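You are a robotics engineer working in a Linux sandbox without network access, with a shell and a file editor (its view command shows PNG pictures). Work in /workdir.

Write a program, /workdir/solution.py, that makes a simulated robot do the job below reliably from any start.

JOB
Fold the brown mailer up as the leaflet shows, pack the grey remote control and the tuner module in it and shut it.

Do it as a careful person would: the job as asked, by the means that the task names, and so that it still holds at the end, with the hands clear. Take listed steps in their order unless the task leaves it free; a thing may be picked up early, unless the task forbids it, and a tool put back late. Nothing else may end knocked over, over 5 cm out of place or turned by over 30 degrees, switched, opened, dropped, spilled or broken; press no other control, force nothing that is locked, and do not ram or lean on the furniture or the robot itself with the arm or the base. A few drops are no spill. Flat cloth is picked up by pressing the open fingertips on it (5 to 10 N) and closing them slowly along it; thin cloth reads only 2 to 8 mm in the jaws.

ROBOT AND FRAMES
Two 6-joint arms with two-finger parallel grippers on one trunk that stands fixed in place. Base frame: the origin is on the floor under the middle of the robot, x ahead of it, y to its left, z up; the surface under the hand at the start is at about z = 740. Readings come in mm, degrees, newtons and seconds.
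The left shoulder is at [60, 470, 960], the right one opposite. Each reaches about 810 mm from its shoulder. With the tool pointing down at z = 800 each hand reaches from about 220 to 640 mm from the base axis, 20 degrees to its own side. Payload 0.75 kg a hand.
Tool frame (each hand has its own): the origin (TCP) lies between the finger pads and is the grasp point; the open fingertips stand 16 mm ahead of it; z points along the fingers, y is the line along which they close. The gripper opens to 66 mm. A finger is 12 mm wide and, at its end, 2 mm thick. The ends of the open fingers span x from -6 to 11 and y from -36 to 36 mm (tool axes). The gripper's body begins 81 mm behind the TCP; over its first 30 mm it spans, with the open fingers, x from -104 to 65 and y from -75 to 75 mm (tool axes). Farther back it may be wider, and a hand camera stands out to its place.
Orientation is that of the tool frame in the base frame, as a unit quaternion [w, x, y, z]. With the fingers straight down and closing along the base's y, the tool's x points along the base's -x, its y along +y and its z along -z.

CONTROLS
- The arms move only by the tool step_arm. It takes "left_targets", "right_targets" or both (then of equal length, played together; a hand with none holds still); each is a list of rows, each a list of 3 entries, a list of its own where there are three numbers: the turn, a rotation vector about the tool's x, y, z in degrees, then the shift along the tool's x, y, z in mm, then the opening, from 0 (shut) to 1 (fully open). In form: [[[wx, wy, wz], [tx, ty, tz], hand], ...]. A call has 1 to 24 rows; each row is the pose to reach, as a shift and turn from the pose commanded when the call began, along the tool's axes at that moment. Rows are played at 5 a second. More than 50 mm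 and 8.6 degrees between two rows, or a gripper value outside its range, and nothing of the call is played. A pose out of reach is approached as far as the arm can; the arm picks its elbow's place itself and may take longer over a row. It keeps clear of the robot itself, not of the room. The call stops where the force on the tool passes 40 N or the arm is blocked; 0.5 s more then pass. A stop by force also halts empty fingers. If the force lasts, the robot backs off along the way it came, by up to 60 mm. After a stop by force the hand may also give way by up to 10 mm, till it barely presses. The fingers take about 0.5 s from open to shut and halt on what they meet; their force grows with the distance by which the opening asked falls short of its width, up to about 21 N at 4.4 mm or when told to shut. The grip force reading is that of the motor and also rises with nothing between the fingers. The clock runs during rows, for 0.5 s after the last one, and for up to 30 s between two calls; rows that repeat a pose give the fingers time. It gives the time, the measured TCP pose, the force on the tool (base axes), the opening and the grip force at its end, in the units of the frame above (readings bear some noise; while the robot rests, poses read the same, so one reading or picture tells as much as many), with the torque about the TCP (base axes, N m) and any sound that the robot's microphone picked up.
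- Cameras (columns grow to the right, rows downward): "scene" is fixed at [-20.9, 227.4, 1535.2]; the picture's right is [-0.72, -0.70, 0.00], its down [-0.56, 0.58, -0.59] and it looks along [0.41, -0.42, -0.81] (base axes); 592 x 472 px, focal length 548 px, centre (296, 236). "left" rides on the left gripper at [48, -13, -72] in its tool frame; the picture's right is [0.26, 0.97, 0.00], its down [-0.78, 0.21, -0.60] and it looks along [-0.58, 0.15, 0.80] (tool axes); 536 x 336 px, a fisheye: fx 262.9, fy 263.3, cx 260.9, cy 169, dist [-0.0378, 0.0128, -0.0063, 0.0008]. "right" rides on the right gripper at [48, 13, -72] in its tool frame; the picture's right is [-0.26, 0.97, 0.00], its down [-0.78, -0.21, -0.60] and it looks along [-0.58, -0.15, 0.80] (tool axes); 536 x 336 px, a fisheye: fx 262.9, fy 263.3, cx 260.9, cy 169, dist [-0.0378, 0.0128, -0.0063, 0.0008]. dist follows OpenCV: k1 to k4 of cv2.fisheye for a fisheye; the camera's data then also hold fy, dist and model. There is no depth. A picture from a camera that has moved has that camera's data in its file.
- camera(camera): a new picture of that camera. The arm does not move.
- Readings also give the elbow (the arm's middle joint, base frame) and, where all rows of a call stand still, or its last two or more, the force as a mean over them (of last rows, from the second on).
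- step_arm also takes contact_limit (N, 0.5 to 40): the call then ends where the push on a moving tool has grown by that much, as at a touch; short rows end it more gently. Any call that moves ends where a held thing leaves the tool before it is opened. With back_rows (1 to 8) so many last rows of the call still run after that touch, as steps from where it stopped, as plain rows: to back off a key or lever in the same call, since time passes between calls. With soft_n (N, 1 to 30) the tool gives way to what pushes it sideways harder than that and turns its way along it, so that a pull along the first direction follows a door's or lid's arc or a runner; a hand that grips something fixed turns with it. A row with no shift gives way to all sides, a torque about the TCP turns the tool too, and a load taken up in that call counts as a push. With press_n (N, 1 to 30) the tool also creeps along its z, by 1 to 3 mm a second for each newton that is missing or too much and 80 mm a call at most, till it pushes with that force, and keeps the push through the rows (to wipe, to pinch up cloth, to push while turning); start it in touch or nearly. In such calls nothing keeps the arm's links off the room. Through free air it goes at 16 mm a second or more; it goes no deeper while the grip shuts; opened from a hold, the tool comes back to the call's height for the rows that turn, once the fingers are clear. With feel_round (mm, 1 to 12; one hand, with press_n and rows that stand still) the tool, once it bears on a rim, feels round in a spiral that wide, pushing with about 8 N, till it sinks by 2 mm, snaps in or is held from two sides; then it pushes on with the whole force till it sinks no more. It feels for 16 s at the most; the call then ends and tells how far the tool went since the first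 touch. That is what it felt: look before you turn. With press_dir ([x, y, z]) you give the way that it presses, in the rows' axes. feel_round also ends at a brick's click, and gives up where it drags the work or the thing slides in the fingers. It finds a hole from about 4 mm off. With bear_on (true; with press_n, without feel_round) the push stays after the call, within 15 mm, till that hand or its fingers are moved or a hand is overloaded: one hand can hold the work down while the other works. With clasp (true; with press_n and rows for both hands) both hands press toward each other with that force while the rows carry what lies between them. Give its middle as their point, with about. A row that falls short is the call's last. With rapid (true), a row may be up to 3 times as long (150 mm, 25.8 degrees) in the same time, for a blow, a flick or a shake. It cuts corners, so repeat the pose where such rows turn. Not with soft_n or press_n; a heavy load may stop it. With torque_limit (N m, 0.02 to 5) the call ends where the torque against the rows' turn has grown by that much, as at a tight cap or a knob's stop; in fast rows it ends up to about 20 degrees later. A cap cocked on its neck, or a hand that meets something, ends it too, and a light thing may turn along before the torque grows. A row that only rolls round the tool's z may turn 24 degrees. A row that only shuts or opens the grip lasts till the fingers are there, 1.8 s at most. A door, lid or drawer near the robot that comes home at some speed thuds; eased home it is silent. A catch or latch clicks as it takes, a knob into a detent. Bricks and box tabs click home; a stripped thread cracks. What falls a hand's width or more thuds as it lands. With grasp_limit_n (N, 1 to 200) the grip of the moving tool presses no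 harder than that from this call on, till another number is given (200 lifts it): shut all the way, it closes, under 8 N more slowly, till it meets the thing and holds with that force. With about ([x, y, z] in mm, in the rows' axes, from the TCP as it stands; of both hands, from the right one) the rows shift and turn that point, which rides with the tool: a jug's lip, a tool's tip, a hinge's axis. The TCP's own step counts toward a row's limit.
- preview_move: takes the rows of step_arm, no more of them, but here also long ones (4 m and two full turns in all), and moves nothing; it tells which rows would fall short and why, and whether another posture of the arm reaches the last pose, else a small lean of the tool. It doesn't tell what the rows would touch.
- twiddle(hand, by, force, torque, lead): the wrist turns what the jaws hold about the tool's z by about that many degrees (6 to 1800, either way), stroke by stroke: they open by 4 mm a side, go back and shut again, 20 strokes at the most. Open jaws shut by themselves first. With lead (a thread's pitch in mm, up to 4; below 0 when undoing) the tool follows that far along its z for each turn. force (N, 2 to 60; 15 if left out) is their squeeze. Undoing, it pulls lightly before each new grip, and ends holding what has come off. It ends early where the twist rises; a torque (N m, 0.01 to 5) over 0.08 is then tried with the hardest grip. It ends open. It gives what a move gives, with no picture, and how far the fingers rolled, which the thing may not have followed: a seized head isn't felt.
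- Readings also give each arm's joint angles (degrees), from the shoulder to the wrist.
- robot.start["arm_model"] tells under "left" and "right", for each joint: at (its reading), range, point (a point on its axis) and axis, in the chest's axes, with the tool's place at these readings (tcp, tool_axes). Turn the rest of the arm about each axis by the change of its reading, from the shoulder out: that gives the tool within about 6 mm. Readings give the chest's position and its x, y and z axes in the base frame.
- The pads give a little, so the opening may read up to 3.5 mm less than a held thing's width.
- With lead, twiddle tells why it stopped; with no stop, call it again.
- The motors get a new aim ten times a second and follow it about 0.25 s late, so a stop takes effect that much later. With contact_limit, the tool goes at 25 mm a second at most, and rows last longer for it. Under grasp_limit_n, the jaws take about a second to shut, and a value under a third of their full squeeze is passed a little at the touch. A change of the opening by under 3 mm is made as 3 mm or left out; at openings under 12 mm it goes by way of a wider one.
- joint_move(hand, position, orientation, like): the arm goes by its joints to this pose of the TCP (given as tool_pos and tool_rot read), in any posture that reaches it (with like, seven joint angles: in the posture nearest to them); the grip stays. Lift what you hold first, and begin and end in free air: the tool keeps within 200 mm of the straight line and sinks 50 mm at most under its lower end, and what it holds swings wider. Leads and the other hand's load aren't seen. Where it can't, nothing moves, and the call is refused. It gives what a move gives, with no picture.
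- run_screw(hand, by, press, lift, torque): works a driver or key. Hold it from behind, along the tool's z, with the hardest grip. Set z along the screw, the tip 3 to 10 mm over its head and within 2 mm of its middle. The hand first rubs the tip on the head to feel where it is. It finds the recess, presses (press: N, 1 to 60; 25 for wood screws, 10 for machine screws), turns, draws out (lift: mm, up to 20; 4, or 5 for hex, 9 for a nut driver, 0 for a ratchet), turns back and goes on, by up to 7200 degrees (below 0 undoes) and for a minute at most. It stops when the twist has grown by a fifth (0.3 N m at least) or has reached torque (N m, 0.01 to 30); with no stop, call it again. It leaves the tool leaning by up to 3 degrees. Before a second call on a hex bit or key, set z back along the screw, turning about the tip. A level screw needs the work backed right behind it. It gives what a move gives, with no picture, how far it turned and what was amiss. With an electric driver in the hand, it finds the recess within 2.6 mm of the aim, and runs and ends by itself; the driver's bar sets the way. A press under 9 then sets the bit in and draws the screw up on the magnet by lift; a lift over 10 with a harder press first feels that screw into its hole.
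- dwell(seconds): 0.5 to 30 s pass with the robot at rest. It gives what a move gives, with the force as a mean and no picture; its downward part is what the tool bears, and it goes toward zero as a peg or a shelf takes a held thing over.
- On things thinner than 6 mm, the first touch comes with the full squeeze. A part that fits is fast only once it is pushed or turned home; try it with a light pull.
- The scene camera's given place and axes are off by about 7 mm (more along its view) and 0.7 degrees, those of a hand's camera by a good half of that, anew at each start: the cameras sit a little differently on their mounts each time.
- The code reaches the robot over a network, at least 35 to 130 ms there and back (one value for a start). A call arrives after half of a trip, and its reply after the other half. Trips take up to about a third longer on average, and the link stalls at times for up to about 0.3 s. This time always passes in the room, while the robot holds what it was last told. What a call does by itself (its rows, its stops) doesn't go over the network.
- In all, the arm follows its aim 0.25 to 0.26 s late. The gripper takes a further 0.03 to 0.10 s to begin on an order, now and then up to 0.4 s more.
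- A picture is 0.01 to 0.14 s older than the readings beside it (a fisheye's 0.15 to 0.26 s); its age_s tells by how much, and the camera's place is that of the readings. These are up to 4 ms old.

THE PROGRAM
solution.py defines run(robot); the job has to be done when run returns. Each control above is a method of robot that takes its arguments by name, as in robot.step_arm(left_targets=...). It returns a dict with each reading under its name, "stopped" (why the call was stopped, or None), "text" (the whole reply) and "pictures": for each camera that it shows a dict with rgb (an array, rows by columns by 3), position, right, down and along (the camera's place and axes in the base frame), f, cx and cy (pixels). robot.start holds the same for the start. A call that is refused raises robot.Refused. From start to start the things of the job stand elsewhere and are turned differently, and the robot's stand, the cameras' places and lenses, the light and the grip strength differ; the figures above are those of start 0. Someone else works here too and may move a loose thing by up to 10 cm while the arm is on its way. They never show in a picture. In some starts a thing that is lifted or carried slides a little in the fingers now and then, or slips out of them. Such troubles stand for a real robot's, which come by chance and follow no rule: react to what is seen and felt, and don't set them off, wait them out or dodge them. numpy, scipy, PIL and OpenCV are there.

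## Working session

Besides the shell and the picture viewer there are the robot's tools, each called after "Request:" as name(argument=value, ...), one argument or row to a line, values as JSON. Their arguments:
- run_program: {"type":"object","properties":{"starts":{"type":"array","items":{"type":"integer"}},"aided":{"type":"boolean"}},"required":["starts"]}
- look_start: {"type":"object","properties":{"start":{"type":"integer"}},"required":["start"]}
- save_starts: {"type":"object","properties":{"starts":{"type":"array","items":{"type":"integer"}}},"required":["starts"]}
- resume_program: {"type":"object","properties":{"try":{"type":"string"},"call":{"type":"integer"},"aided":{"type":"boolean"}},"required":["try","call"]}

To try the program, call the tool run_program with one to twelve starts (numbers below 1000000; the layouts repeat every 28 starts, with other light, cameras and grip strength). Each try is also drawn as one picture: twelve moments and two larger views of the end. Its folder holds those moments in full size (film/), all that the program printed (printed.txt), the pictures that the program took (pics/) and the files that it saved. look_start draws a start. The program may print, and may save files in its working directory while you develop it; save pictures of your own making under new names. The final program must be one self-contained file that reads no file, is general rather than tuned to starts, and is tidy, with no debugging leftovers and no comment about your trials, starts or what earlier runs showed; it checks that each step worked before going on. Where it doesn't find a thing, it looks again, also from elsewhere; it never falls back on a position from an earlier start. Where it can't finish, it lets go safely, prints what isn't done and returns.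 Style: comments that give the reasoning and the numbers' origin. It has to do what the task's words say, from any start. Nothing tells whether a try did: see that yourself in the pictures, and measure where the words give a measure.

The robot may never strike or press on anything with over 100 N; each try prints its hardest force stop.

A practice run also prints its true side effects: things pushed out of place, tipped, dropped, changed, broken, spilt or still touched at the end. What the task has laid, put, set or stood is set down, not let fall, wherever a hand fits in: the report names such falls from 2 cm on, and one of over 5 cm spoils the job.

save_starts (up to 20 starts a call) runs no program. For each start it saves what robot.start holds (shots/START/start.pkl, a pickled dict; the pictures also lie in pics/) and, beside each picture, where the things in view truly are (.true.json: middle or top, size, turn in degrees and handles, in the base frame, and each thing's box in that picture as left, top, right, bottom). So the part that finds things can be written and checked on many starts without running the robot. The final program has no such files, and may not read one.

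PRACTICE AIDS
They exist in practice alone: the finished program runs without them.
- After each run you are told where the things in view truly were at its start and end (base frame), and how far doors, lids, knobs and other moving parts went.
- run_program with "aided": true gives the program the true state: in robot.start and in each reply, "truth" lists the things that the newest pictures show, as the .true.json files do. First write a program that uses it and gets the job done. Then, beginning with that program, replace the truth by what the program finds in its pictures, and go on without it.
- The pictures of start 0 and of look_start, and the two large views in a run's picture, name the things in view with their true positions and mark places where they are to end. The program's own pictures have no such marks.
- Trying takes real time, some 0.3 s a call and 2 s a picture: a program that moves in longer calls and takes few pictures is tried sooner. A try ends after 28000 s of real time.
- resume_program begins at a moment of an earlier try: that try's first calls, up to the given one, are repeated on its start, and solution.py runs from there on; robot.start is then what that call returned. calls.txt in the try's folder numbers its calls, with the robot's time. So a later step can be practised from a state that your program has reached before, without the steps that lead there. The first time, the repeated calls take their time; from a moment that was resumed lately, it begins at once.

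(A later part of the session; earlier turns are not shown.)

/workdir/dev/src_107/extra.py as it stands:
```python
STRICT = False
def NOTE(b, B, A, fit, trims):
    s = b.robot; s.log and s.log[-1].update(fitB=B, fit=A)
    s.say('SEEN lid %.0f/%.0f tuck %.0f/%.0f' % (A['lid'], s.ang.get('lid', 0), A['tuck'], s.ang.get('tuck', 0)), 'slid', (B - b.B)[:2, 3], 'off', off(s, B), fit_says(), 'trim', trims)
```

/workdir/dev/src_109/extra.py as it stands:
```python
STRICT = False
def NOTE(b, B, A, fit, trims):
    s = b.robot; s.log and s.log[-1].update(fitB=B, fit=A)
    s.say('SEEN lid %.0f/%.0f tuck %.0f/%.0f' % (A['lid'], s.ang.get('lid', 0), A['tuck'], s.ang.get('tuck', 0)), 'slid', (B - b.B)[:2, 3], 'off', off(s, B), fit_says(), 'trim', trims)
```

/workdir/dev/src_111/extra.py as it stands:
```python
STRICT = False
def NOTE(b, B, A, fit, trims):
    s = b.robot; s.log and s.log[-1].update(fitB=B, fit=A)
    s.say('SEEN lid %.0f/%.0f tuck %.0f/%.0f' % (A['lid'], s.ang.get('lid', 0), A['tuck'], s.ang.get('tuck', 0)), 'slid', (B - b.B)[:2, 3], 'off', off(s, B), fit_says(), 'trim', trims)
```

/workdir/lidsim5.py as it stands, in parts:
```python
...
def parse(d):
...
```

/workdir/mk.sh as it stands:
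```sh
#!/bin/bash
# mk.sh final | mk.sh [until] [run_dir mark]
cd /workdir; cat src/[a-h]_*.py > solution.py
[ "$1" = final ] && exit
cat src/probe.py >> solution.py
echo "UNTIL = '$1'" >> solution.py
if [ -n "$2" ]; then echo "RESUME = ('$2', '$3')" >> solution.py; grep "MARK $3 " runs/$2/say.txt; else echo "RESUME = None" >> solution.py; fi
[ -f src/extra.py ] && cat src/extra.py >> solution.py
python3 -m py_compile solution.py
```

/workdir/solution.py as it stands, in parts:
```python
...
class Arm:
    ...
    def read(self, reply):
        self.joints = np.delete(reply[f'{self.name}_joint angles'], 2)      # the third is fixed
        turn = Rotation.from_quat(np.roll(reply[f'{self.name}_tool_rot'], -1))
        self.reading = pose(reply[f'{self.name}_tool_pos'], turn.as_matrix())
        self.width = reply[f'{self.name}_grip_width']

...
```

```bash
cd /workdir && ./mk.sh final && wc -l solution.py && python3 -c "import ast;ast.parse(open('solution.py').read())" && grep -n -B3 '^# ----' solution.py | head -80
```

```text
1982 solution.py
32-    """What the hand carried has left it."""
33-
34-
35:# ------------------------------------------------------------------------------------ geometry
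--
120-                           for a, b in zip(corners, np.roll(corners, -1, 0))])
121-
122-
123:# ---------------------------------------------------------------------------- mailer and goods
--
193-    return [apply(T, dense(face, 3)) for face in faces]
194-
195-
196:# -------------------------------------------------------------------------------------- vision
--
478-    fit = Fit(view, model, (8, 8, 6, 2, 3), (view.seen - view.ground, view.ground, -view.ground), (12, 8, 5, 4))
479-    return T @ planar(fit.x), fit
480-
481:# ---------------------------------------------------------------------------------------- arms
--
782-        return View(picture, arm.tool() @ mount, fingers)
783-
784-
785:# --------------------------------------------------------------------- keeping track of the mailer
--
937-        return distance < mm and angle < deg
938-
939-
940:# ------------------------------------------------------------------------- the table and the goods
--
1071-    set_down(bench, arm, goal)
1072-
1073-
1074:# --------------------------------------------------------------------------------- making room
--
1165-    bench.calibrate(CLOSE_SIGHTS)
1166-
1167-
1168:# -------------------------------------------------------------------------------- folding the tray
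--
1581-    bench.park(right)
1582-
1583-
1584:# ------------------------------------------------------------------------------------- packing
--
1714-    bench.park(arm)
1715-
1716-
1717:# ------------------------------------------------------------------------------ shutting the lid
--
1909-    bench.park(bench.right)
1910-
1911-
1912:# ----------------------------------------------------------------------------------- the whole job
```

```bash
cd /workdir && cat mk.sh && tail -c 300 src/c_vision.py | cat -A | tail -5 && head -3 src/d_arms.py
```

```text
#!/bin/bash
# mk.sh final | mk.sh [until] [run_dir mark]
cd /workdir; cat src/[a-h]_*.py > solution.py
[ "$1" = final ] && exit
cat src/probe.py >> solution.py
echo "UNTIL = '$1'" >> solution.py
if [ -n "$2" ]; then echo "RESUME = ('$2', '$3')" >> solution.py; grep "MARK $3 " runs/$2/say.txt; else echo "RESUME = None" >> solution.py; fi
[ -f src/extra.py ] && cat src/extra.py >> solution.py
python3 -m py_compile solution.py
        scale = 1 + x[3] / size[0], 1 + x[4] / size[1], 1$
        return [apply(inv(view.camera) @ T @ planar(x), face * scale) for face in faces]$
$
    fit = Fit(view, model, (8, 8, 6, 2, 3), (view.seen - view.ground, view.ground, -view.ground), (12, 8, 5, 4))$
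    return T @ planar(fit.x), fit$

# ---------------------------------------------------------------------------------------- arms
```

```bash
cd /workdir && for f in src/[a-h]_*.py; do echo "== $f"; head -3 $f | cat -A | cut -c1-60; done; sed -i '1i\\' src/d_arms.py && ./mk.sh final && sed -n 476,486p solution.py
```

```text
== src/a_head.py
"""Fold the brown mailer, pack the remote control and the tu
$
Units are mm, degrees and newtons. Poses are 4x4 matrices.$
== src/b_model.py
# ----------------------------------------------------------
$
CARD = 2.8                      # thickness of the corrugate
== src/c_vision.py
# ----------------------------------------------------------
$
def ramp(value, zero, one):$
== src/d_arms.py
$
# ----------------------------------------------------------
$
== src/e_bench.py
$
$
# ----------------------------------------------------------
== src/f_setup.py
$
$
# ----------------------------------------------------------
== src/g_fold.py
$
$
# ----------------------------------------------------------
== src/h_pack.py
$
$
# ----------------------------------------------------------
        return [apply(inv(view.camera) @ T @ planar(x), face * scale) for face in faces]

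    fit = Fit(view, model, (8, 8, 6, 2, 3), (view.seen - view.ground, view.ground, -view.ground), (12, 8, 5, 4))
    return T @ planar(fit.x), fit


# ---------------------------------------------------------------------------------------- arms

# The links after each of the six moving joints, from the robot's arm model, and the joints' ranges
# (the wrist is kept on one side of straight, so that it never has to flip).
LINKS = vec((0, 0, 0), (59.4, 0, 299.9), (0, 0, 300), (0, 0, 0), (0, 0, 0), (0, 0, 199.8))
```

```bash
cd /workdir && sed -n 1,200p solution.py
```

```text
"""Fold the brown mailer, pack the remote control and the tuner module, and shut the lid.

Units are mm, degrees and newtons. Poses are 4x4 matrices.

The mailer's own frame has its origin on the table under the middle of the floor panel, X toward
the lid, Y to the left and z up. Moves are written once, for the left hand on the left side, and
mirrored for the right hand.

The arms' readings are degrees off, so both are first calibrated on pictures of the flat blank.
From then on a model of the mailer is fitted to the hands' pictures before and after each fold.
"""
import re
from collections import namedtuple
from contextlib import suppress

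import cv2
import numpy as np
from scipy.ndimage import map_coordinates
from scipy.optimize import least_squares
from scipy.spatial.transform import Rotation

inv, norm = np.linalg.inv, np.linalg.norm
X_AXIS, Y_AXIS, Z_AXIS = np.eye(3)
TABLE = 740.0


class Trouble(Exception):
    """A move was stopped or cannot be made, or a step did not work."""


class Slipped(Trouble):
    """What the hand carried has left it."""


# ------------------------------------------------------------------------------------ geometry

def vec(*values):
    return np.array(values, float)


def cos_sin(angle):
    return np.cos(np.radians(angle)), np.sin(np.radians(angle))


def rot(axis, angle):
    """Turn about an axis (Rodrigues' formula)."""
    x, y, z = np.asarray(axis, float) / norm(axis)
    c, s = cos_sin(angle)
    K = vec((0, -z, y), (z, 0, -x), (-y, x, 0))
    return np.eye(3) + s * K + (1 - c) * K @ K


def from_rotvec(w):
    return Rotation.from_rotvec(w, degrees=True).as_matrix()


def to_rotvec(R):
    return Rotation.from_matrix(R).as_rotvec(degrees=True)


def pose(p=(0, 0, 0), R=np.eye(3)):
    T = np.eye(4)
    T[:3, :3], T[:3, 3] = R, p
    return T


def from_six(v):
    """Pose from a shift and a rotation vector."""
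    return pose(v[:3], from_rotvec(v[3:]))


def to_six(T):
    return np.r_[T[:3, 3], to_rotvec(T[:3, :3])]


def on_table(x, y, yaw):
    return pose((x, y, TABLE), rot(Z_AXIS, yaw))


def planar(v):
    """Shift in x and y, and turn about z."""
    return pose((v[0], v[1], 0), rot(Z_AXIS, v[2]))


def yaw_of(T):
    return np.degrees(np.arctan2(T[1, 0], T[0, 0]))


def apply(T, points):
    return np.asarray(points, float) @ T[:3, :3].T + T[:3, 3]


def turn_about(point, axis, angle):
    R = rot(axis, angle)
    return pose(vec(*point) - R @ vec(*point), R)


def blend(T0, T1, share):
    return T0 @ from_six(share * to_six(inv(T0) @ T1))


def gap(T0, T1):
    """Distance and angle between two poses."""
    d = to_six(inv(T0) @ T1)
    return norm(d[:3]), norm(d[3:])


def aim(heading, pitch, roll=0.0):
    """Tool axes for fingers that point along a heading and by pitch below level.

    With roll 0 the jaws are level and the hand's camera is underneath.
    """
    return rot(Z_AXIS, heading) @ rot(Y_AXIS, 90 + pitch) @ rot(Z_AXIS, roll)


def dense(corners, step):
    """Points round a polygon, at most step apart."""
    corners = np.asarray(corners, float)
    return np.concatenate([np.linspace(a, b, int(norm(b - a) / step) + 1, endpoint=False)
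                           for a, b in zip(corners, np.roll(corners, -1, 0))])


# ---------------------------------------------------------------------------- mailer and goods

CARD = 2.8                      # thickness of the corrugated card
HALF = CARD / 2
# Creases of the flat blank, as measured on it, in the mailer's frame.
WALL_X, LID_X, TUCK_X, END_X = 56.4, 117.6, 227.2, 282.0
EAR_Y, SIDE_Y, TOP_Y, WING_Y = 90.0, 93.3, 154.4, 82.4


def blank_panels():
    """name: (parent, a point on its crease, the crease's axis, outline); parents come first."""
    def both_sides(half):
        return half + [(x, -y) for x, y in reversed(half)]

    def both_ends(half):
        return half + [(-x, y) for x, y in reversed(half)]

    front = [(-107.5, .1), (-108.8, 5), (-112.5, 8.7), (-117.5, 10), (-117.5, EAR_Y), (-WALL_X, EAR_Y)]
    tuck = [(TUCK_X, 78.5), (260, 78.5), (268.4, 76.8), (275.6, 72), (280.3, 65), (END_X, 56.5)]
    ear = [(60.5, EAR_Y), (60.5, 140), (63, 143), (99.5, 143), (113.3, 118.5), (115.3, EAR_Y)]
    inner = [(54, 161.2), (51, 221), (40, 221), (38, 224), (21, 224), (19, 221)]
    wing = [(120.7, WING_Y), (122.3, 92), (127.5, 103.5), (136.5, 114), (149.5, 125), (166, 135),
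            (202.5, 135), (220.5, WING_Y)]
    panels = {
        'floor': (None, None, None, both_sides([(-WALL_X, SIDE_Y), (WALL_X, SIDE_Y)])),
        'front': ('floor', (-WALL_X, 0, 0), Y_AXIS, both_sides(front)),
        'back': ('floor', (WALL_X, 0, 0), -Y_AXIS, both_sides([(WALL_X, EAR_Y), (LID_X, EAR_Y)])),
        'lid': ('back', (LID_X, 0, 0), -Y_AXIS, both_sides([(LID_X, WING_Y), (TUCK_X, WING_Y)])),
        'tuck': ('lid', (TUCK_X, 0, 0), -Y_AXIS, both_sides(tuck))}
    for side, sign in (('left', 1), ('right', -1)):
        for name, parent, crease, outline in (
                ('front ear', 'front', EAR_Y, [(-x, y) for x, y in ear]),
                ('back ear', 'back', EAR_Y, ear),
                ('outer', 'floor', SIDE_Y, both_ends([(58, SIDE_Y), (58, TOP_Y)])),
                ('top', f'{side} outer', TOP_Y, both_ends([(54, TOP_Y), (54, 161.2)])),
                ('inner', f'{side} top', 161.2, both_ends(inner)),
                ('wing', 'lid', WING_Y, wing)):
            panels[f'{side} {name}'] = (parent, (0, sign * crease, 0), sign * X_AXIS,
                                        [(x, sign * y) for x, y in outline])
    return panels


PANELS = blank_panels()
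RIMS = {name: dense(panel[3], 4) for name, panel in PANELS.items()}
# Width, length and height; the tuner's plug, 12 mm long, is left out.
GOODS = {'tuner module': (40, 68, 17), 'remote control': (42, 132, 17)}


def panel_frames(angles):
    """Where each panel's middle plane goes, in the mailer's frame, at these crease angles."""
    frames = {'floor': pose((0, 0, HALF))}
    for name, (parent, point, axis, _) in PANELS.items():
        if parent:
            frames[name] = frames[parent] @ turn_about(point, axis, angles.get(name, 0.0))
    return frames


def mailer_faces(B, angles):
    """Both faces of every panel, as polygons in the room, for a mailer at pose B."""
    frames = panel_frames(angles)
    return [apply(B @ frames[name], np.c_[rim, np.full(len(rim), z)])
            for name, rim in RIMS.items() for z in (-HALF, HALF)]


def block_faces(T, size):
    """Faces of a block that stands at pose T with its width along x."""
    w, l, h = size[0] / 2, size[1] / 2, size[2]
    ring = [(w, l), (-w, l), (-w, -l), (w, -l)]
    faces = [[(*c, z) for c in ring] for z in (0, h)]
    faces += [[(*a, 0), (*b, 0), (*b, h), (*a, h)] for a, b in zip(ring, ring[1:] + ring[:1])]
    return [apply(T, dense(face, 3)) for face in faces]


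# -------------------------------------------------------------------------------------- vision

def ramp(value, zero, one):
    return np.clip((value - zero) / (one - zero), 0, 1).astype(np.float32)
```

Request:
run_program(
  starts=[115,101,102,104,105,106],
)

```text
start 115: the program ran to its end; ended at 1144 s after 522 calls; force stops 0; side effects: none; picture: runs/112_start115/film.png
truly, at the start (base frame, mm): brown mailer middle [341.0, 79.0, 741.0], turned -105.0 degrees; grey remote control middle [311.0, -274.0, 749.0], turned -155.0 degrees; brown mailer inside top [345.0, 78.0, 743.0], turned -105.0 degrees; tuner module middle [520.0, 322.0, 748.0], turned 24.0 degrees; brown mailer left wall top middle [383.0, 232.0, 741.0], turned to 0.0 degrees (shut 90.0, open 0.0); brown mailer left inner wall middle [392.0, 264.0, 741.0], turned to 0.0 degrees (shut 90.0, open 0.0); brown mailer left outer wall middle [374.0, 199.0, 741.0], turned to -0.0 degrees (shut 90.0, open 0.0); brown mailer left back ear middle [454.0, 168.0, 741.0], turned to 0.0 degrees (shut 90.0, open 0.0); brown mailer right inner wall middle [291.0, -105.0, 741.0], turned to 0.0 degrees (shut 90.0, open 0.0); brown mailer right wall top middle [300.0, -73.0, 741.0], turned to 0.0 degrees (shut 90.0, open 0.0); brown mailer right outer wall middle [308.0, -40.0, 741.0], turned to -0.0 degrees (shut 90.0, open 0.0); brown mailer left front ear middle [289.0, 213.0, 741.0], turned to -0.0 degrees (shut 90.0, open 0.0); brown mailer right back ear middle [393.0, -54.0, 741.0], turned to 0.0 degrees (shut 90.0, open 0.0); brown mailer left lid wing middle [536.0, 134.0, 741.0], turned to 0.0 degrees (shut 90.0, open 0.0); brown mailer right front ear middle [228.0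, -9.0, 741.0], turned to -0.0 degrees (shut 90.0, open 0.0); brown mailer right lid wing middle [481.0, -67.0, 741.0], turned to 0.0 degrees (shut 90.0, open 0.0)
truly, at the end (base frame, mm): brown mailer middle [356.0, -4.0, 741.0], turned -91.0 degrees; grey remote control middle [387.0, 0.0, 752.0], turned -1.0 degrees; tuner module middle [336.0, -7.0, 751.0], turned 178.0 degrees; lens brush middle [325.0, 477.0, 789.0], turned -90.0 degrees; air blower middle [400.0, 477.0, 796.0], turned -90.0 degrees; swab tube middle [475.0, 477.0, 785.0], turned -90.0 degrees; brown mailer right wall top middle [355.0, -95.0, 803.0], turned to 86.6 degrees (shut 90.0, open 0.0); brown mailer left wall top middle [358.0, 86.0, 802.0], turned to 93.0 degrees (shut 90.0, open 0.0); brown mailer right outer wall middle [354.0, -98.0, 772.0], turned to 89.6 degrees (shut 90.0, open 0.0); brown mailer right inner wall middle [355.0, -91.0, 773.0], turned to 92.7 degrees (shut 90.0, open 0.0); brown mailer right lid wing middle [356.0, -86.0, 778.0], turned to 91.5 degrees (shut 90.0, open 0.0); brown mailer left outer wall middle [358.0, 89.0, 772.0], turned to 89.6 degrees (shut 90.0, open 0.0); brown mailer left inner wall middle [358.0, 82.0, 772.0], turned to 86.3 degrees (shut 90.0, open 0.0); brown mailer left lid wing middle [359.0, 76.0, 778.0], turned to 93.4 degrees (shut 90.0, open 0.0); screen cleaner middle [550.0, 477.0, 792.0], turned -90.0 degrees; brown mailer lid middle [357.0, -4.0, 800.0], turned to 91.5 degrees (shut 90.0, open 0.0)
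truly, parts that move: brown mailer left wall top turns from 90 (shut) to 0 (open) degrees: 0 at the start, -0.1 to 93.4 on the way, 93 at the end; brown mailer left inner wall turns from 90 (shut) to 0 (open) degrees: 0 at the start, 0 to 110 on the way, 86.3 at the end; brown mailer left outer wall turns from 90 (shut) to 0 (open) degrees: -0 at the start, -0.1 to 90.4 on the way, 89.6 at the end; brown mailer left back ear turns from 90 (shut) to 0 (open) degrees: 0 at the start, 0 to 157.2 on the way, 89.5 at the end; brown mailer right inner wall turns from 90 (shut) to 0 (open) degrees: 0 at the start, 0 to 108.9 on the way, 92.7 at the end; brown mailer right wall top turns from 90 (shut) to 0 (open) degrees: 0 at the start, 0 to 91.3 on the way, 86.6 at the end; brown mailer right outer wall turns from 90 (shut) to 0 (open) degrees: -0 at the start, -0.1 to 90.4 on the way, 89.6 at the end; brown mailer left front ear turns from 90 (shut) to 0 (open) degrees: -0 at the start, -0 to 159.3 on the way, 89.5 at the end
The mailer is folded, packed and shut.

start 101: the program ran to its end; ended at 1035 s after 479 calls; force stops 0; side effects: none; picture: runs/112_start101/film.png
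truly, at the start (base frame, mm): brown mailer middle [354.0, -12.0, 741.0], turned -89.0 degrees; grey remote control middle [323.0, -406.0, 749.0], turned -30.0 degrees; brown mailer inside top [358.0, -12.0, 743.0], turned -89.0 degrees; tuner module middle [577.0, 223.0, 748.0], turned -29.0 degrees; brown mailer right inner wall middle [358.0, -203.0, 741.0], turned to 0.0 degrees (shut 90.0, open 0.0); brown mailer right wall top middle [357.0, -170.0, 741.0], turned to 0.0 degrees (shut 90.0, open 0.0); brown mailer right outer wall middle [357.0, -136.0, 741.0], turned to -0.0 degrees (shut 90.0, open 0.0); caddy middle [430.0, 583.0, 754.0], turned -90.0 degrees; brown mailer right back ear middle [442.0, -125.0, 741.0], turned to 0.0 degrees (shut 90.0, open 0.0); brown mailer right front ear middle [271.0, -128.0, 741.0], turned to -0.0 degrees (shut 90.0, open 0.0); lens brush middle [325.0, 427.0, 789.0], turned -90.0 degrees; brown mailer right lid wing middle [529.0, -113.0, 741.0], turned to 0.0 degrees (shut 90.0, open 0.0); air blower middle [400.0, 427.0, 796.0], turned -90.0 degrees; brown mailer back wall middle [441.0, -10.0, 741.0], turned to -0.0 degrees (shut 90.0, open 0.0); brown mailer front wall middle [267.0, -14.0, 741.0], turned to 0.0 degrees (shut 90.0, open 0.0); swab tube middle [475.0, 427.0, 785.0], turned -90.0 degrees
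truly, at the end (base frame, mm): brown mailer middle [362.0, -13.0, 741.0], turned -91.0 degrees; grey remote control middle [391.0, -9.0, 752.0], turned 179.0 degrees; tuner module middle [331.0, -7.0, 751.0], turned -1.0 degrees; lens brush middle [325.0, 427.0, 789.0], turned -90.0 degrees; air blower middle [400.0, 427.0, 796.0], turned -90.0 degrees; swab tube middle [475.0, 427.0, 785.0], turned -90.0 degrees; brown mailer right wall top middle [360.0, -103.0, 803.0], turned to 90.4 degrees (shut 90.0, open 0.0); brown mailer left wall top middle [364.0, 77.0, 803.0], turned to 89.9 degrees (shut 90.0, open 0.0); screen cleaner middle [550.0, 427.0, 792.0], turned -90.0 degrees; brown mailer right outer wall middle [359.0, -107.0, 772.0], turned to 89.5 degrees (shut 90.0, open 0.0); brown mailer right inner wall middle [360.0, -100.0, 772.0], turned to 88.9 degrees (shut 90.0, open 0.0); brown mailer right lid wing middle [361.0, -94.0, 778.0], turned to 92.9 degrees (shut 90.0, open 0.0); brown mailer left outer wall middle [364.0, 80.0, 772.0], turned to 89.5 degrees (shut 90.0, open 0.0); brown mailer left inner wall middle [363.0, 73.0, 773.0], turned to 89.5 degrees (shut 90.0, open 0.0); brown mailer left lid wing middle [364.0, 68.0, 778.0], turned to 90.8 degrees (shut 90.0, open 0.0); brown mailer lid middle [362.0, -13.0, 800.0], turned to 91.5 degrees (shut 90.0, open 0.0)
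truly, parts that move: brown mailer right inner wall turns from 90 (shut) to 0 (open) degrees: 0 at the start, 0 to 109.2 on the way, 88.9 at the end; brown mailer right wall top turns from 90 (shut) to 0 (open) degrees: 0 at the start, 0 to 94.1 on the way, 90.4 at the end; brown mailer right outer wall turns from 90 (shut) to 0 (open) degrees: -0 at the start, -0.2 to 90.4 on the way, 89.5 at the end; brown mailer right back ear turns from 90 (shut) to 0 (open) degrees: 0 at the start, 0 to 158.8 on the way, 89.5 at the end; brown mailer right front ear turns from 90 (shut) to 0 (open) degrees: -0 at the start, -0 to 160.5 on the way, 89.5 at the end; brown mailer right lid wing turns from 90 (shut) to 0 (open) degrees: 0 at the start, -1.4 to 172 on the way, 92.9 at the end; brown mailer back wall turns from 90 (shut) to 0 (open) degrees: -0 at the start, -0 to 91.3 on the way, 91 at the end; brown mailer front wall turns from 90 (shut) to 0 (open) degrees: 0 at the start, 0 to 91.9 on the way, 89.3 at the end
The mailer is folded, packed and shut.

start 102: the program ran to its end; ended at 1530 s after 706 calls; force stops 3, the hardest at 46 N; side effects: none; picture: runs/112_start102/film.png
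truly, at the start (base frame, mm): brown mailer middle [395.0, -142.0, 741.0], turned -91.0 degrees; grey remote control middle [502.0, -474.0, 749.0], turned -30.0 degrees; brown mailer inside top [399.0, -142.0, 743.0], turned -91.0 degrees; tuner module middle [518.0, 158.0, 748.0], turned 179.0 degrees; brown mailer right inner wall middle [393.0, -333.0, 741.0], turned to 0.0 degrees (shut 90.0, open 0.0); brown mailer right wall top middle [393.0, -300.0, 741.0], turned to 0.0 degrees (shut 90.0, open 0.0); brown mailer right outer wall middle [394.0, -266.0, 741.0], turned to -0.0 degrees (shut 90.0, open 0.0); brown mailer right front ear middle [308.0, -256.0, 741.0], turned to -0.0 degrees (shut 90.0, open 0.0); brown mailer left front ear middle [311.0, -26.0, 741.0], turned to -0.0 degrees (shut 90.0, open 0.0); brown mailer right back ear middle [479.0, -258.0, 741.0], turned to 0.0 degrees (shut 90.0, open 0.0); brown mailer left wall top middle [398.0, 16.0, 741.0], turned to 0.0 degrees (shut 90.0, open 0.0); brown mailer left outer wall middle [397.0, -18.0, 741.0], turned to -0.0 degrees (shut 90.0, open 0.0); brown mailer left inner wall middle [398.0, 49.0, 741.0], turned to 0.0 degrees (shut 90.0, open 0.0); brown mailer front wall middle [309.0, -141.0, 741.0], turned to 0.0 degrees (shut 90.0, open 0.0); brown mailer right lid wing middle [567.0, -249.0, 741.0], turned to 0.0 degrees (shut 90.0, open 0.0); brown mailer left back ear middle [483.0, -28.0, 741.0], turned to 0.0 degrees (shut 90.0, open 0.0)
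truly, at the end (base frame, mm): brown mailer middle [368.0, -60.0, 741.0], turned -94.0 degrees; grey remote control middle [502.0, -474.0, 749.0], turned -30.0 degrees; brown mailer inside top [372.0, -60.0, 743.0], turned -94.0 degrees; tuner module middle [547.0, 189.0, 748.0], turned 179.0 degrees; lens brush middle [375.0, 327.0, 789.0], turned -90.0 degrees; brown mailer right lid wing middle [422.0, -169.0, 858.0], turned to 0.0 degrees (shut 90.0, open 0.0); air blower middle [450.0, 327.0, 796.0], turned -90.0 degrees; brown mailer right wall top middle [361.0, -150.0, 803.0], turned to 89.2 degrees (shut 90.0, open 0.0); brown mailer right outer wall middle [361.0, -153.0, 772.0], turned to 89.5 degrees (shut 90.0, open 0.0); swab tube middle [525.0, 327.0, 785.0], turned -90.0 degrees; brown mailer tuck flap middle [433.0, -65.0, 939.0], turned to -0.4 degrees (shut 90.0, open 0.0); brown mailer right inner wall middle [361.0, -146.0, 773.0], turned to 90.1 degrees (shut 90.0, open 0.0); brown mailer right back ear middle [394.0, -152.0, 772.0], turned to 89.5 degrees (shut 90.0, open 0.0); brown mailer lid middle [429.0, -65.0, 857.0], turned to -0.0 degrees (shut 90.0, open 0.0); brown mailer left inner wall middle [379.0, 96.0, 787.0], turned to 1.9 degrees (shut 90.0, open 0.0); brown mailer left lid wing middle [437.0, 40.0, 858.0], turned to -1.1 degrees (shut 90.0, open 0.0)
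truly, parts that move: brown mailer right inner wall turns from 90 (shut) to 0 (open) degrees: 0 at the start, -0.1 to 110 on the way, 90.1 at the end; brown mailer right wall top turns from 90 (shut) to 0 (open) degrees: 0 at the start, 0 to 94.9 on the way, 89.2 at the end; brown mailer right outer wall turns from 90 (shut) to 0 (open) degrees: -0 at the start, -0 to 90.4 on the way, 89.5 at the end; brown mailer right front ear turns from 90 (shut) to 0 (open) degrees: -0 at the start, -0 to 161.2 on the way, 89.5 at the end; brown mailer left front ear turns from 90 (shut) to 0 (open) degrees: -0 at the start, -0 to 159.7 on the way, 64.9 at the end; brown mailer right back ear turns from 90 (shut) to 0 (open) degrees: 0 at the start, 0 to 159.4 on the way, 89.5 at the end; brown mailer left wall top turns from 90 (shut) to 0 (open) degrees: 0 at the start, -3.3 to 131.3 on the way, 75.8 at the end; brown mailer left outer wall turns from 90 (shut) to 0 (open) degrees: -0 at the start, -16.3 to 90.5 on the way, 9.7 at the end
Gave up: the tabs of the left wall did not click home. Not done: lock the left side; pack the tuner module; pack the remote control; fold the tuck and the right wing; fold the left wing; shut the lid.

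start 104: the program ran to its end; ended at 1079 s after 515 calls; force stops 1, the hardest at 46 N; side effects: none; picture: runs/112_start104/film.png
truly, at the start (base frame, mm): brown mailer middle [378.0, -158.0, 741.0], turned -57.0 degrees; grey remote control middle [566.0, -400.0, 749.0], turned 11.0 degrees; brown mailer inside top [381.0, -156.0, 743.0], turned -57.0 degrees; tuner module middle [533.0, 161.0, 748.0], turned 36.0 degrees; brown mailer right inner wall middle [482.0, -318.0, 741.0], turned to 0.0 degrees (shut 90.0, open 0.0); brown mailer right wall top middle [464.0, -290.0, 741.0], turned to 0.0 degrees (shut 90.0, open 0.0); brown mailer right front ear middle [369.0, -301.0, 741.0], turned to -0.0 degrees (shut 90.0, open 0.0); brown mailer right outer wall middle [445.0, -262.0, 741.0], turned to -0.0 degrees (shut 90.0, open 0.0); brown mailer right back ear middle [512.0, -208.0, 741.0], turned to 0.0 degrees (shut 90.0, open 0.0); brown mailer front wall middle [305.0, -205.0, 741.0], turned to 0.0 degrees (shut 90.0, open 0.0); brown mailer left inner wall middle [274.0, 2.0, 741.0], turned to 0.0 degrees (shut 90.0, open 0.0); brown mailer left wall top middle [292.0, -26.0, 741.0], turned to 0.0 degrees (shut 90.0, open 0.0); brown mailer left outer wall middle [310.0, -54.0, 741.0], turned to -0.0 degrees (shut 90.0, open 0.0); brown mailer left back ear middle [387.0, -15.0, 741.0], turned to 0.0 degrees (shut 90.0, open 0.0); brown mailer left front ear middle [243.0, -109.0, 741.0], turned to -0.0 degrees (shut 90.0, open 0.0); brown mailer back wall middle [451.0, -111.0, 741.0], turned to -0.0 degrees (shut 90.0, open 0.0)
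truly, at the end (base frame, mm): brown mailer middle [358.0, -41.0, 741.0], turned -91.0 degrees; grey remote control middle [391.0, -35.0, 752.0], turned 178.0 degrees; brown mailer inside top [362.0, -41.0, 743.0], turned -91.0 degrees; tuner module middle [331.0, -37.0, 751.0], turned -1.0 degrees; lens brush middle [375.0, 327.0, 789.0], turned -90.0 degrees; air blower middle [450.0, 327.0, 796.0], turned -90.0 degrees; brown mailer right wall top middle [356.0, -132.0, 802.0], turned to 90.5 degrees (shut 90.0, open 0.0); swab tube middle [525.0, 327.0, 785.0], turned -90.0 degrees; brown mailer right outer wall middle [356.0, -135.0, 772.0], turned to 89.5 degrees (shut 90.0, open 0.0); brown mailer right lid wing middle [357.0, -123.0, 778.0], turned to 91.9 degrees (shut 90.0, open 0.0); brown mailer right inner wall middle [357.0, -128.0, 772.0], turned to 88.8 degrees (shut 90.0, open 0.0); brown mailer left wall top middle [360.0, 49.0, 802.0], turned to 93.4 degrees (shut 90.0, open 0.0); screen cleaner middle [600.0, 327.0, 792.0], turned -90.0 degrees; caddy middle [480.0, 483.0, 754.0], turned -90.0 degrees; brown mailer lid middle [359.0, -41.0, 800.0], turned to 91.4 degrees (shut 90.0, open 0.0); brown mailer left outer wall middle [360.0, 52.0, 772.0], turned to 89.6 degrees (shut 90.0, open 0.0)
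truly, parts that move: brown mailer right inner wall turns from 90 (shut) to 0 (open) degrees: 0 at the start, 0 to 110.1 on the way, 88.8 at the end; brown mailer right wall top turns from 90 (shut) to 0 (open) degrees: 0 at the start, 0 to 93.4 on the way, 90.5 at the end; brown mailer right front ear turns from 90 (shut) to 0 (open) degrees: -0 at the start, -0 to 161 on the way, 89.5 at the end; brown mailer right outer wall turns from 90 (shut) to 0 (open) degrees: -0 at the start, -0.1 to 90.4 on the way, 89.5 at the end; brown mailer right back ear turns from 90 (shut) to 0 (open) degrees: 0 at the start, 0 to 157.9 on the way, 89.5 at the end; brown mailer front wall turns from 90 (shut) to 0 (open) degrees: 0 at the start, 0 to 92 on the way, 89.3 at the end; brown mailer left inner wall turns from 90 (shut) to 0 (open) degrees: 0 at the start, -16 to 109.7 on the way, 85.9 at the end; brown mailer left wall top turns from 90 (shut) to 0 (open) degrees: 0 at the start, 0 to 94.8 on the way, 93.4 at the end
The mailer is folded, packed and shut.

start 105: the program ran to its end; ended at 1099 s after 512 calls; force stops 0; side effects: none; picture: runs/112_start105/film.png
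truly, at the start (base frame, mm): brown mailer middle [350.0, 24.0, 741.0], turned -71.0 degrees; grey remote control middle [460.0, -251.0, 749.0], turned -175.0 degrees; brown mailer inside top [353.0, 25.0, 743.0], turned -71.0 degrees; tuner module middle [499.0, 290.0, 748.0], turned -105.0 degrees; brown mailer right front ear middle [306.0, -113.0, 741.0], turned to -0.0 degrees (shut 90.0, open 0.0); brown mailer left front ear middle [231.0, 105.0, 741.0], turned to -0.0 degrees (shut 90.0, open 0.0); brown mailer left outer wall middle [309.0, 141.0, 741.0], turned to -0.0 degrees (shut 90.0, open 0.0); brown mailer left wall top middle [298.0, 173.0, 741.0], turned to 0.0 degrees (shut 90.0, open 0.0); brown mailer left inner wall middle [288.0, 204.0, 741.0], turned to 0.0 degrees (shut 90.0, open 0.0); brown mailer front wall middle [268.0, -4.0, 741.0], turned to 0.0 degrees (shut 90.0, open 0.0); brown mailer right outer wall middle [390.0, -94.0, 741.0], turned to -0.0 degrees (shut 90.0, open 0.0); brown mailer right wall top middle [401.0, -126.0, 741.0], turned to 0.0 degrees (shut 90.0, open 0.0); brown mailer left back ear middle [393.0, 160.0, 741.0], turned to 0.0 degrees (shut 90.0, open 0.0); brown mailer right inner wall middle [412.0, -157.0, 741.0], turned to 0.0 degrees (shut 90.0, open 0.0); brown mailer back wall middle [432.0, 52.0, 741.0], turned to -0.0 degrees (shut 90.0, open 0.0); brown mailer right back ear middle [468.0, -57.0, 741.0], turned to 0.0 degrees (shut 90.0, open 0.0)
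truly, at the end (base frame, mm): brown mailer middle [362.0, -5.0, 741.0], turned -90.0 degrees; grey remote control middle [394.0, -1.0, 752.0], turned -1.0 degrees; brown mailer inside top [366.0, -5.0, 743.0], turned -90.0 degrees; tuner module middle [343.0, -10.0, 751.0], turned -180.0 degrees; air blower middle [400.0, 477.0, 796.0], turned -90.0 degrees; swab tube middle [475.0, 477.0, 785.0], turned -90.0 degrees; brown mailer right wall top middle [362.0, -95.0, 803.0], turned to 89.1 degrees (shut 90.0, open 0.0); brown mailer left wall top middle [362.0, 85.0, 802.0], turned to 91.9 degrees (shut 90.0, open 0.0); brown mailer right outer wall middle [362.0, -98.0, 772.0], turned to 89.5 degrees (shut 90.0, open 0.0); brown mailer right inner wall middle [362.0, -91.0, 773.0], turned to 90.2 degrees (shut 90.0, open 0.0); brown mailer right lid wing middle [363.0, -86.0, 778.0], turned to 91.7 degrees (shut 90.0, open 0.0); brown mailer left outer wall middle [362.0, 89.0, 772.0], turned to 89.6 degrees (shut 90.0, open 0.0); brown mailer left inner wall middle [362.0, 82.0, 772.0], turned to 87.4 degrees (shut 90.0, open 0.0); brown mailer left lid wing middle [363.0, 76.0, 778.0], turned to 92.6 degrees (shut 90.0, open 0.0); screen cleaner middle [550.0, 477.0, 792.0], turned -90.0 degrees; brown mailer lid middle [363.0, -5.0, 800.0], turned to 91.4 degrees (shut 90.0, open 0.0)
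truly, parts that move: brown mailer right front ear turns from 90 (shut) to 0 (open) degrees: -0 at the start, -0 to 157.2 on the way, 89.5 at the end; brown mailer left front ear turns from 90 (shut) to 0 (open) degrees: -0 at the start, -0 to 158.1 on the way, 89.5 at the end; brown mailer left outer wall turns from 90 (shut) to 0 (open) degrees: -0 at the start, -0.1 to 90.4 on the way, 89.6 at the end; brown mailer left wall top turns from 90 (shut) to 0 (open) degrees: 0 at the start, -0.1 to 95.3 on the way, 91.9 at the end; brown mailer left inner wall turns from 90 (shut) to 0 (open) degrees: 0 at the start, 0 to 105.5 on the way, 87.4 at the end; brown mailer front wall turns from 90 (shut) to 0 (open) degrees: 0 at the start, 0 to 92 on the way, 89.3 at the end; brown mailer right outer wall turns from 90 (shut) to 0 (open) degrees: -0 at the start, -0.2 to 90.1 on the way, 89.5 at the end; brown mailer right wall top turns from 90 (shut) to 0 (open) degrees: 0 at the start, 0 to 92 on the way, 89.1 at the end
The mailer is folded, packed and shut.

start 106: the program ran to its end; ended at 1120 s after 531 calls; force stops 0; side effects: none; picture: runs/112_start106/film.png
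truly, at the start (base frame, mm): brown mailer middle [359.0, 17.0, 741.0], turned -90.0 degrees; grey remote control middle [557.0, -242.0, 749.0], turned 47.0 degrees; brown mailer inside top [363.0, 17.0, 743.0], turned -90.0 degrees; tuner module middle [488.0, 243.0, 748.0], turned 155.0 degrees; brown mailer left outer wall middle [359.0, 141.0, 741.0], turned to -0.0 degrees (shut 90.0, open 0.0); brown mailer left front ear middle [273.0, 132.0, 741.0], turned to -0.0 degrees (shut 90.0, open 0.0); brown mailer left wall top middle [358.0, 175.0, 741.0], turned to 0.0 degrees (shut 90.0, open 0.0); brown mailer right inner wall middle [360.0, -174.0, 741.0], turned to 0.0 degrees (shut 90.0, open 0.0); brown mailer right wall top middle [360.0, -141.0, 741.0], turned to 0.0 degrees (shut 90.0, open 0.0); brown mailer left inner wall middle [358.0, 208.0, 741.0], turned to 0.0 degrees (shut 90.0, open 0.0); brown mailer right outer wall middle [360.0, -107.0, 741.0], turned to -0.0 degrees (shut 90.0, open 0.0); brown mailer right front ear middle [274.0, -98.0, 741.0], turned to -0.0 degrees (shut 90.0, open 0.0); brown mailer left back ear middle [444.0, 132.0, 741.0], turned to 0.0 degrees (shut 90.0, open 0.0); brown mailer front wall middle [272.0, 17.0, 741.0], turned to 0.0 degrees (shut 90.0, open 0.0); brown mailer right back ear middle [445.0, -97.0, 741.0], turned to 0.0 degrees (shut 90.0, open 0.0); brown mailer back wall middle [446.0, 18.0, 741.0], turned to -0.0 degrees (shut 90.0, open 0.0)
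truly, at the end (base frame, mm): brown mailer middle [358.0, -7.0, 741.0], turned -91.0 degrees; grey remote control middle [389.0, -1.0, 752.0], turned -1.0 degrees; brown mailer inside top [362.0, -7.0, 743.0], turned -91.0 degrees; tuner module middle [329.0, -13.0, 751.0], turned 179.0 degrees; lens brush middle [375.0, 477.0, 789.0], turned -90.0 degrees; air blower middle [450.0, 477.0, 796.0], turned -90.0 degrees; brown mailer right wall top middle [357.0, -97.0, 803.0], turned to 88.1 degrees (shut 90.0, open 0.0); brown mailer left wall top middle [358.0, 83.0, 802.0], turned to 93.5 degrees (shut 90.0, open 0.0); brown mailer right outer wall middle [357.0, -100.0, 772.0], turned to 89.5 degrees (shut 90.0, open 0.0); swab tube middle [525.0, 477.0, 785.0], turned -90.0 degrees; brown mailer right inner wall middle [357.0, -93.0, 773.0], turned to 91.3 degrees (shut 90.0, open 0.0); brown mailer right lid wing middle [357.0, -88.0, 778.0], turned to 91.8 degrees (shut 90.0, open 0.0); brown mailer left outer wall middle [358.0, 87.0, 772.0], turned to 89.6 degrees (shut 90.0, open 0.0); brown mailer left inner wall middle [358.0, 79.0, 772.0], turned to 85.8 degrees (shut 90.0, open 0.0); brown mailer left lid wing middle [359.0, 74.0, 778.0], turned to 92.2 degrees (shut 90.0, open 0.0); screen cleaner middle [600.0, 477.0, 792.0], turned -90.0 degrees
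truly, parts that move: brown mailer left outer wall turns from 90 (shut) to 0 (open) degrees: -0 at the start, -0.1 to 90.4 on the way, 89.6 at the end; brown mailer left front ear turns from 90 (shut) to 0 (open) degrees: -0 at the start, -0 to 158 on the way, 89.5 at the end; brown mailer left wall top turns from 90 (shut) to 0 (open) degrees: 0 at the start, 0 to 93.9 on the way, 93.5 at the end; brown mailer right inner wall turns from 90 (shut) to 0 (open) degrees: 0 at the start, 0 to 108.5 on the way, 91.3 at the end; brown mailer right wall top turns from 90 (shut) to 0 (open) degrees: 0 at the start, 0 to 90.2 on the way, 88.1 at the end; brown mailer left inner wall turns from 90 (shut) to 0 (open) degrees: 0 at the start, 0 to 110 on the way, 85.8 at the end; brown mailer right outer wall turns from 90 (shut) to 0 (open) degrees: -0 at the start, -0.1 to 90.4 on the way, 89.5 at the end; brown mailer right front ear turns from 90 (shut) to 0 (open) degrees: -0 at the start, -0 to 160 on the way, 89.5 at the end
The mailer is folded, packed and shut.
```

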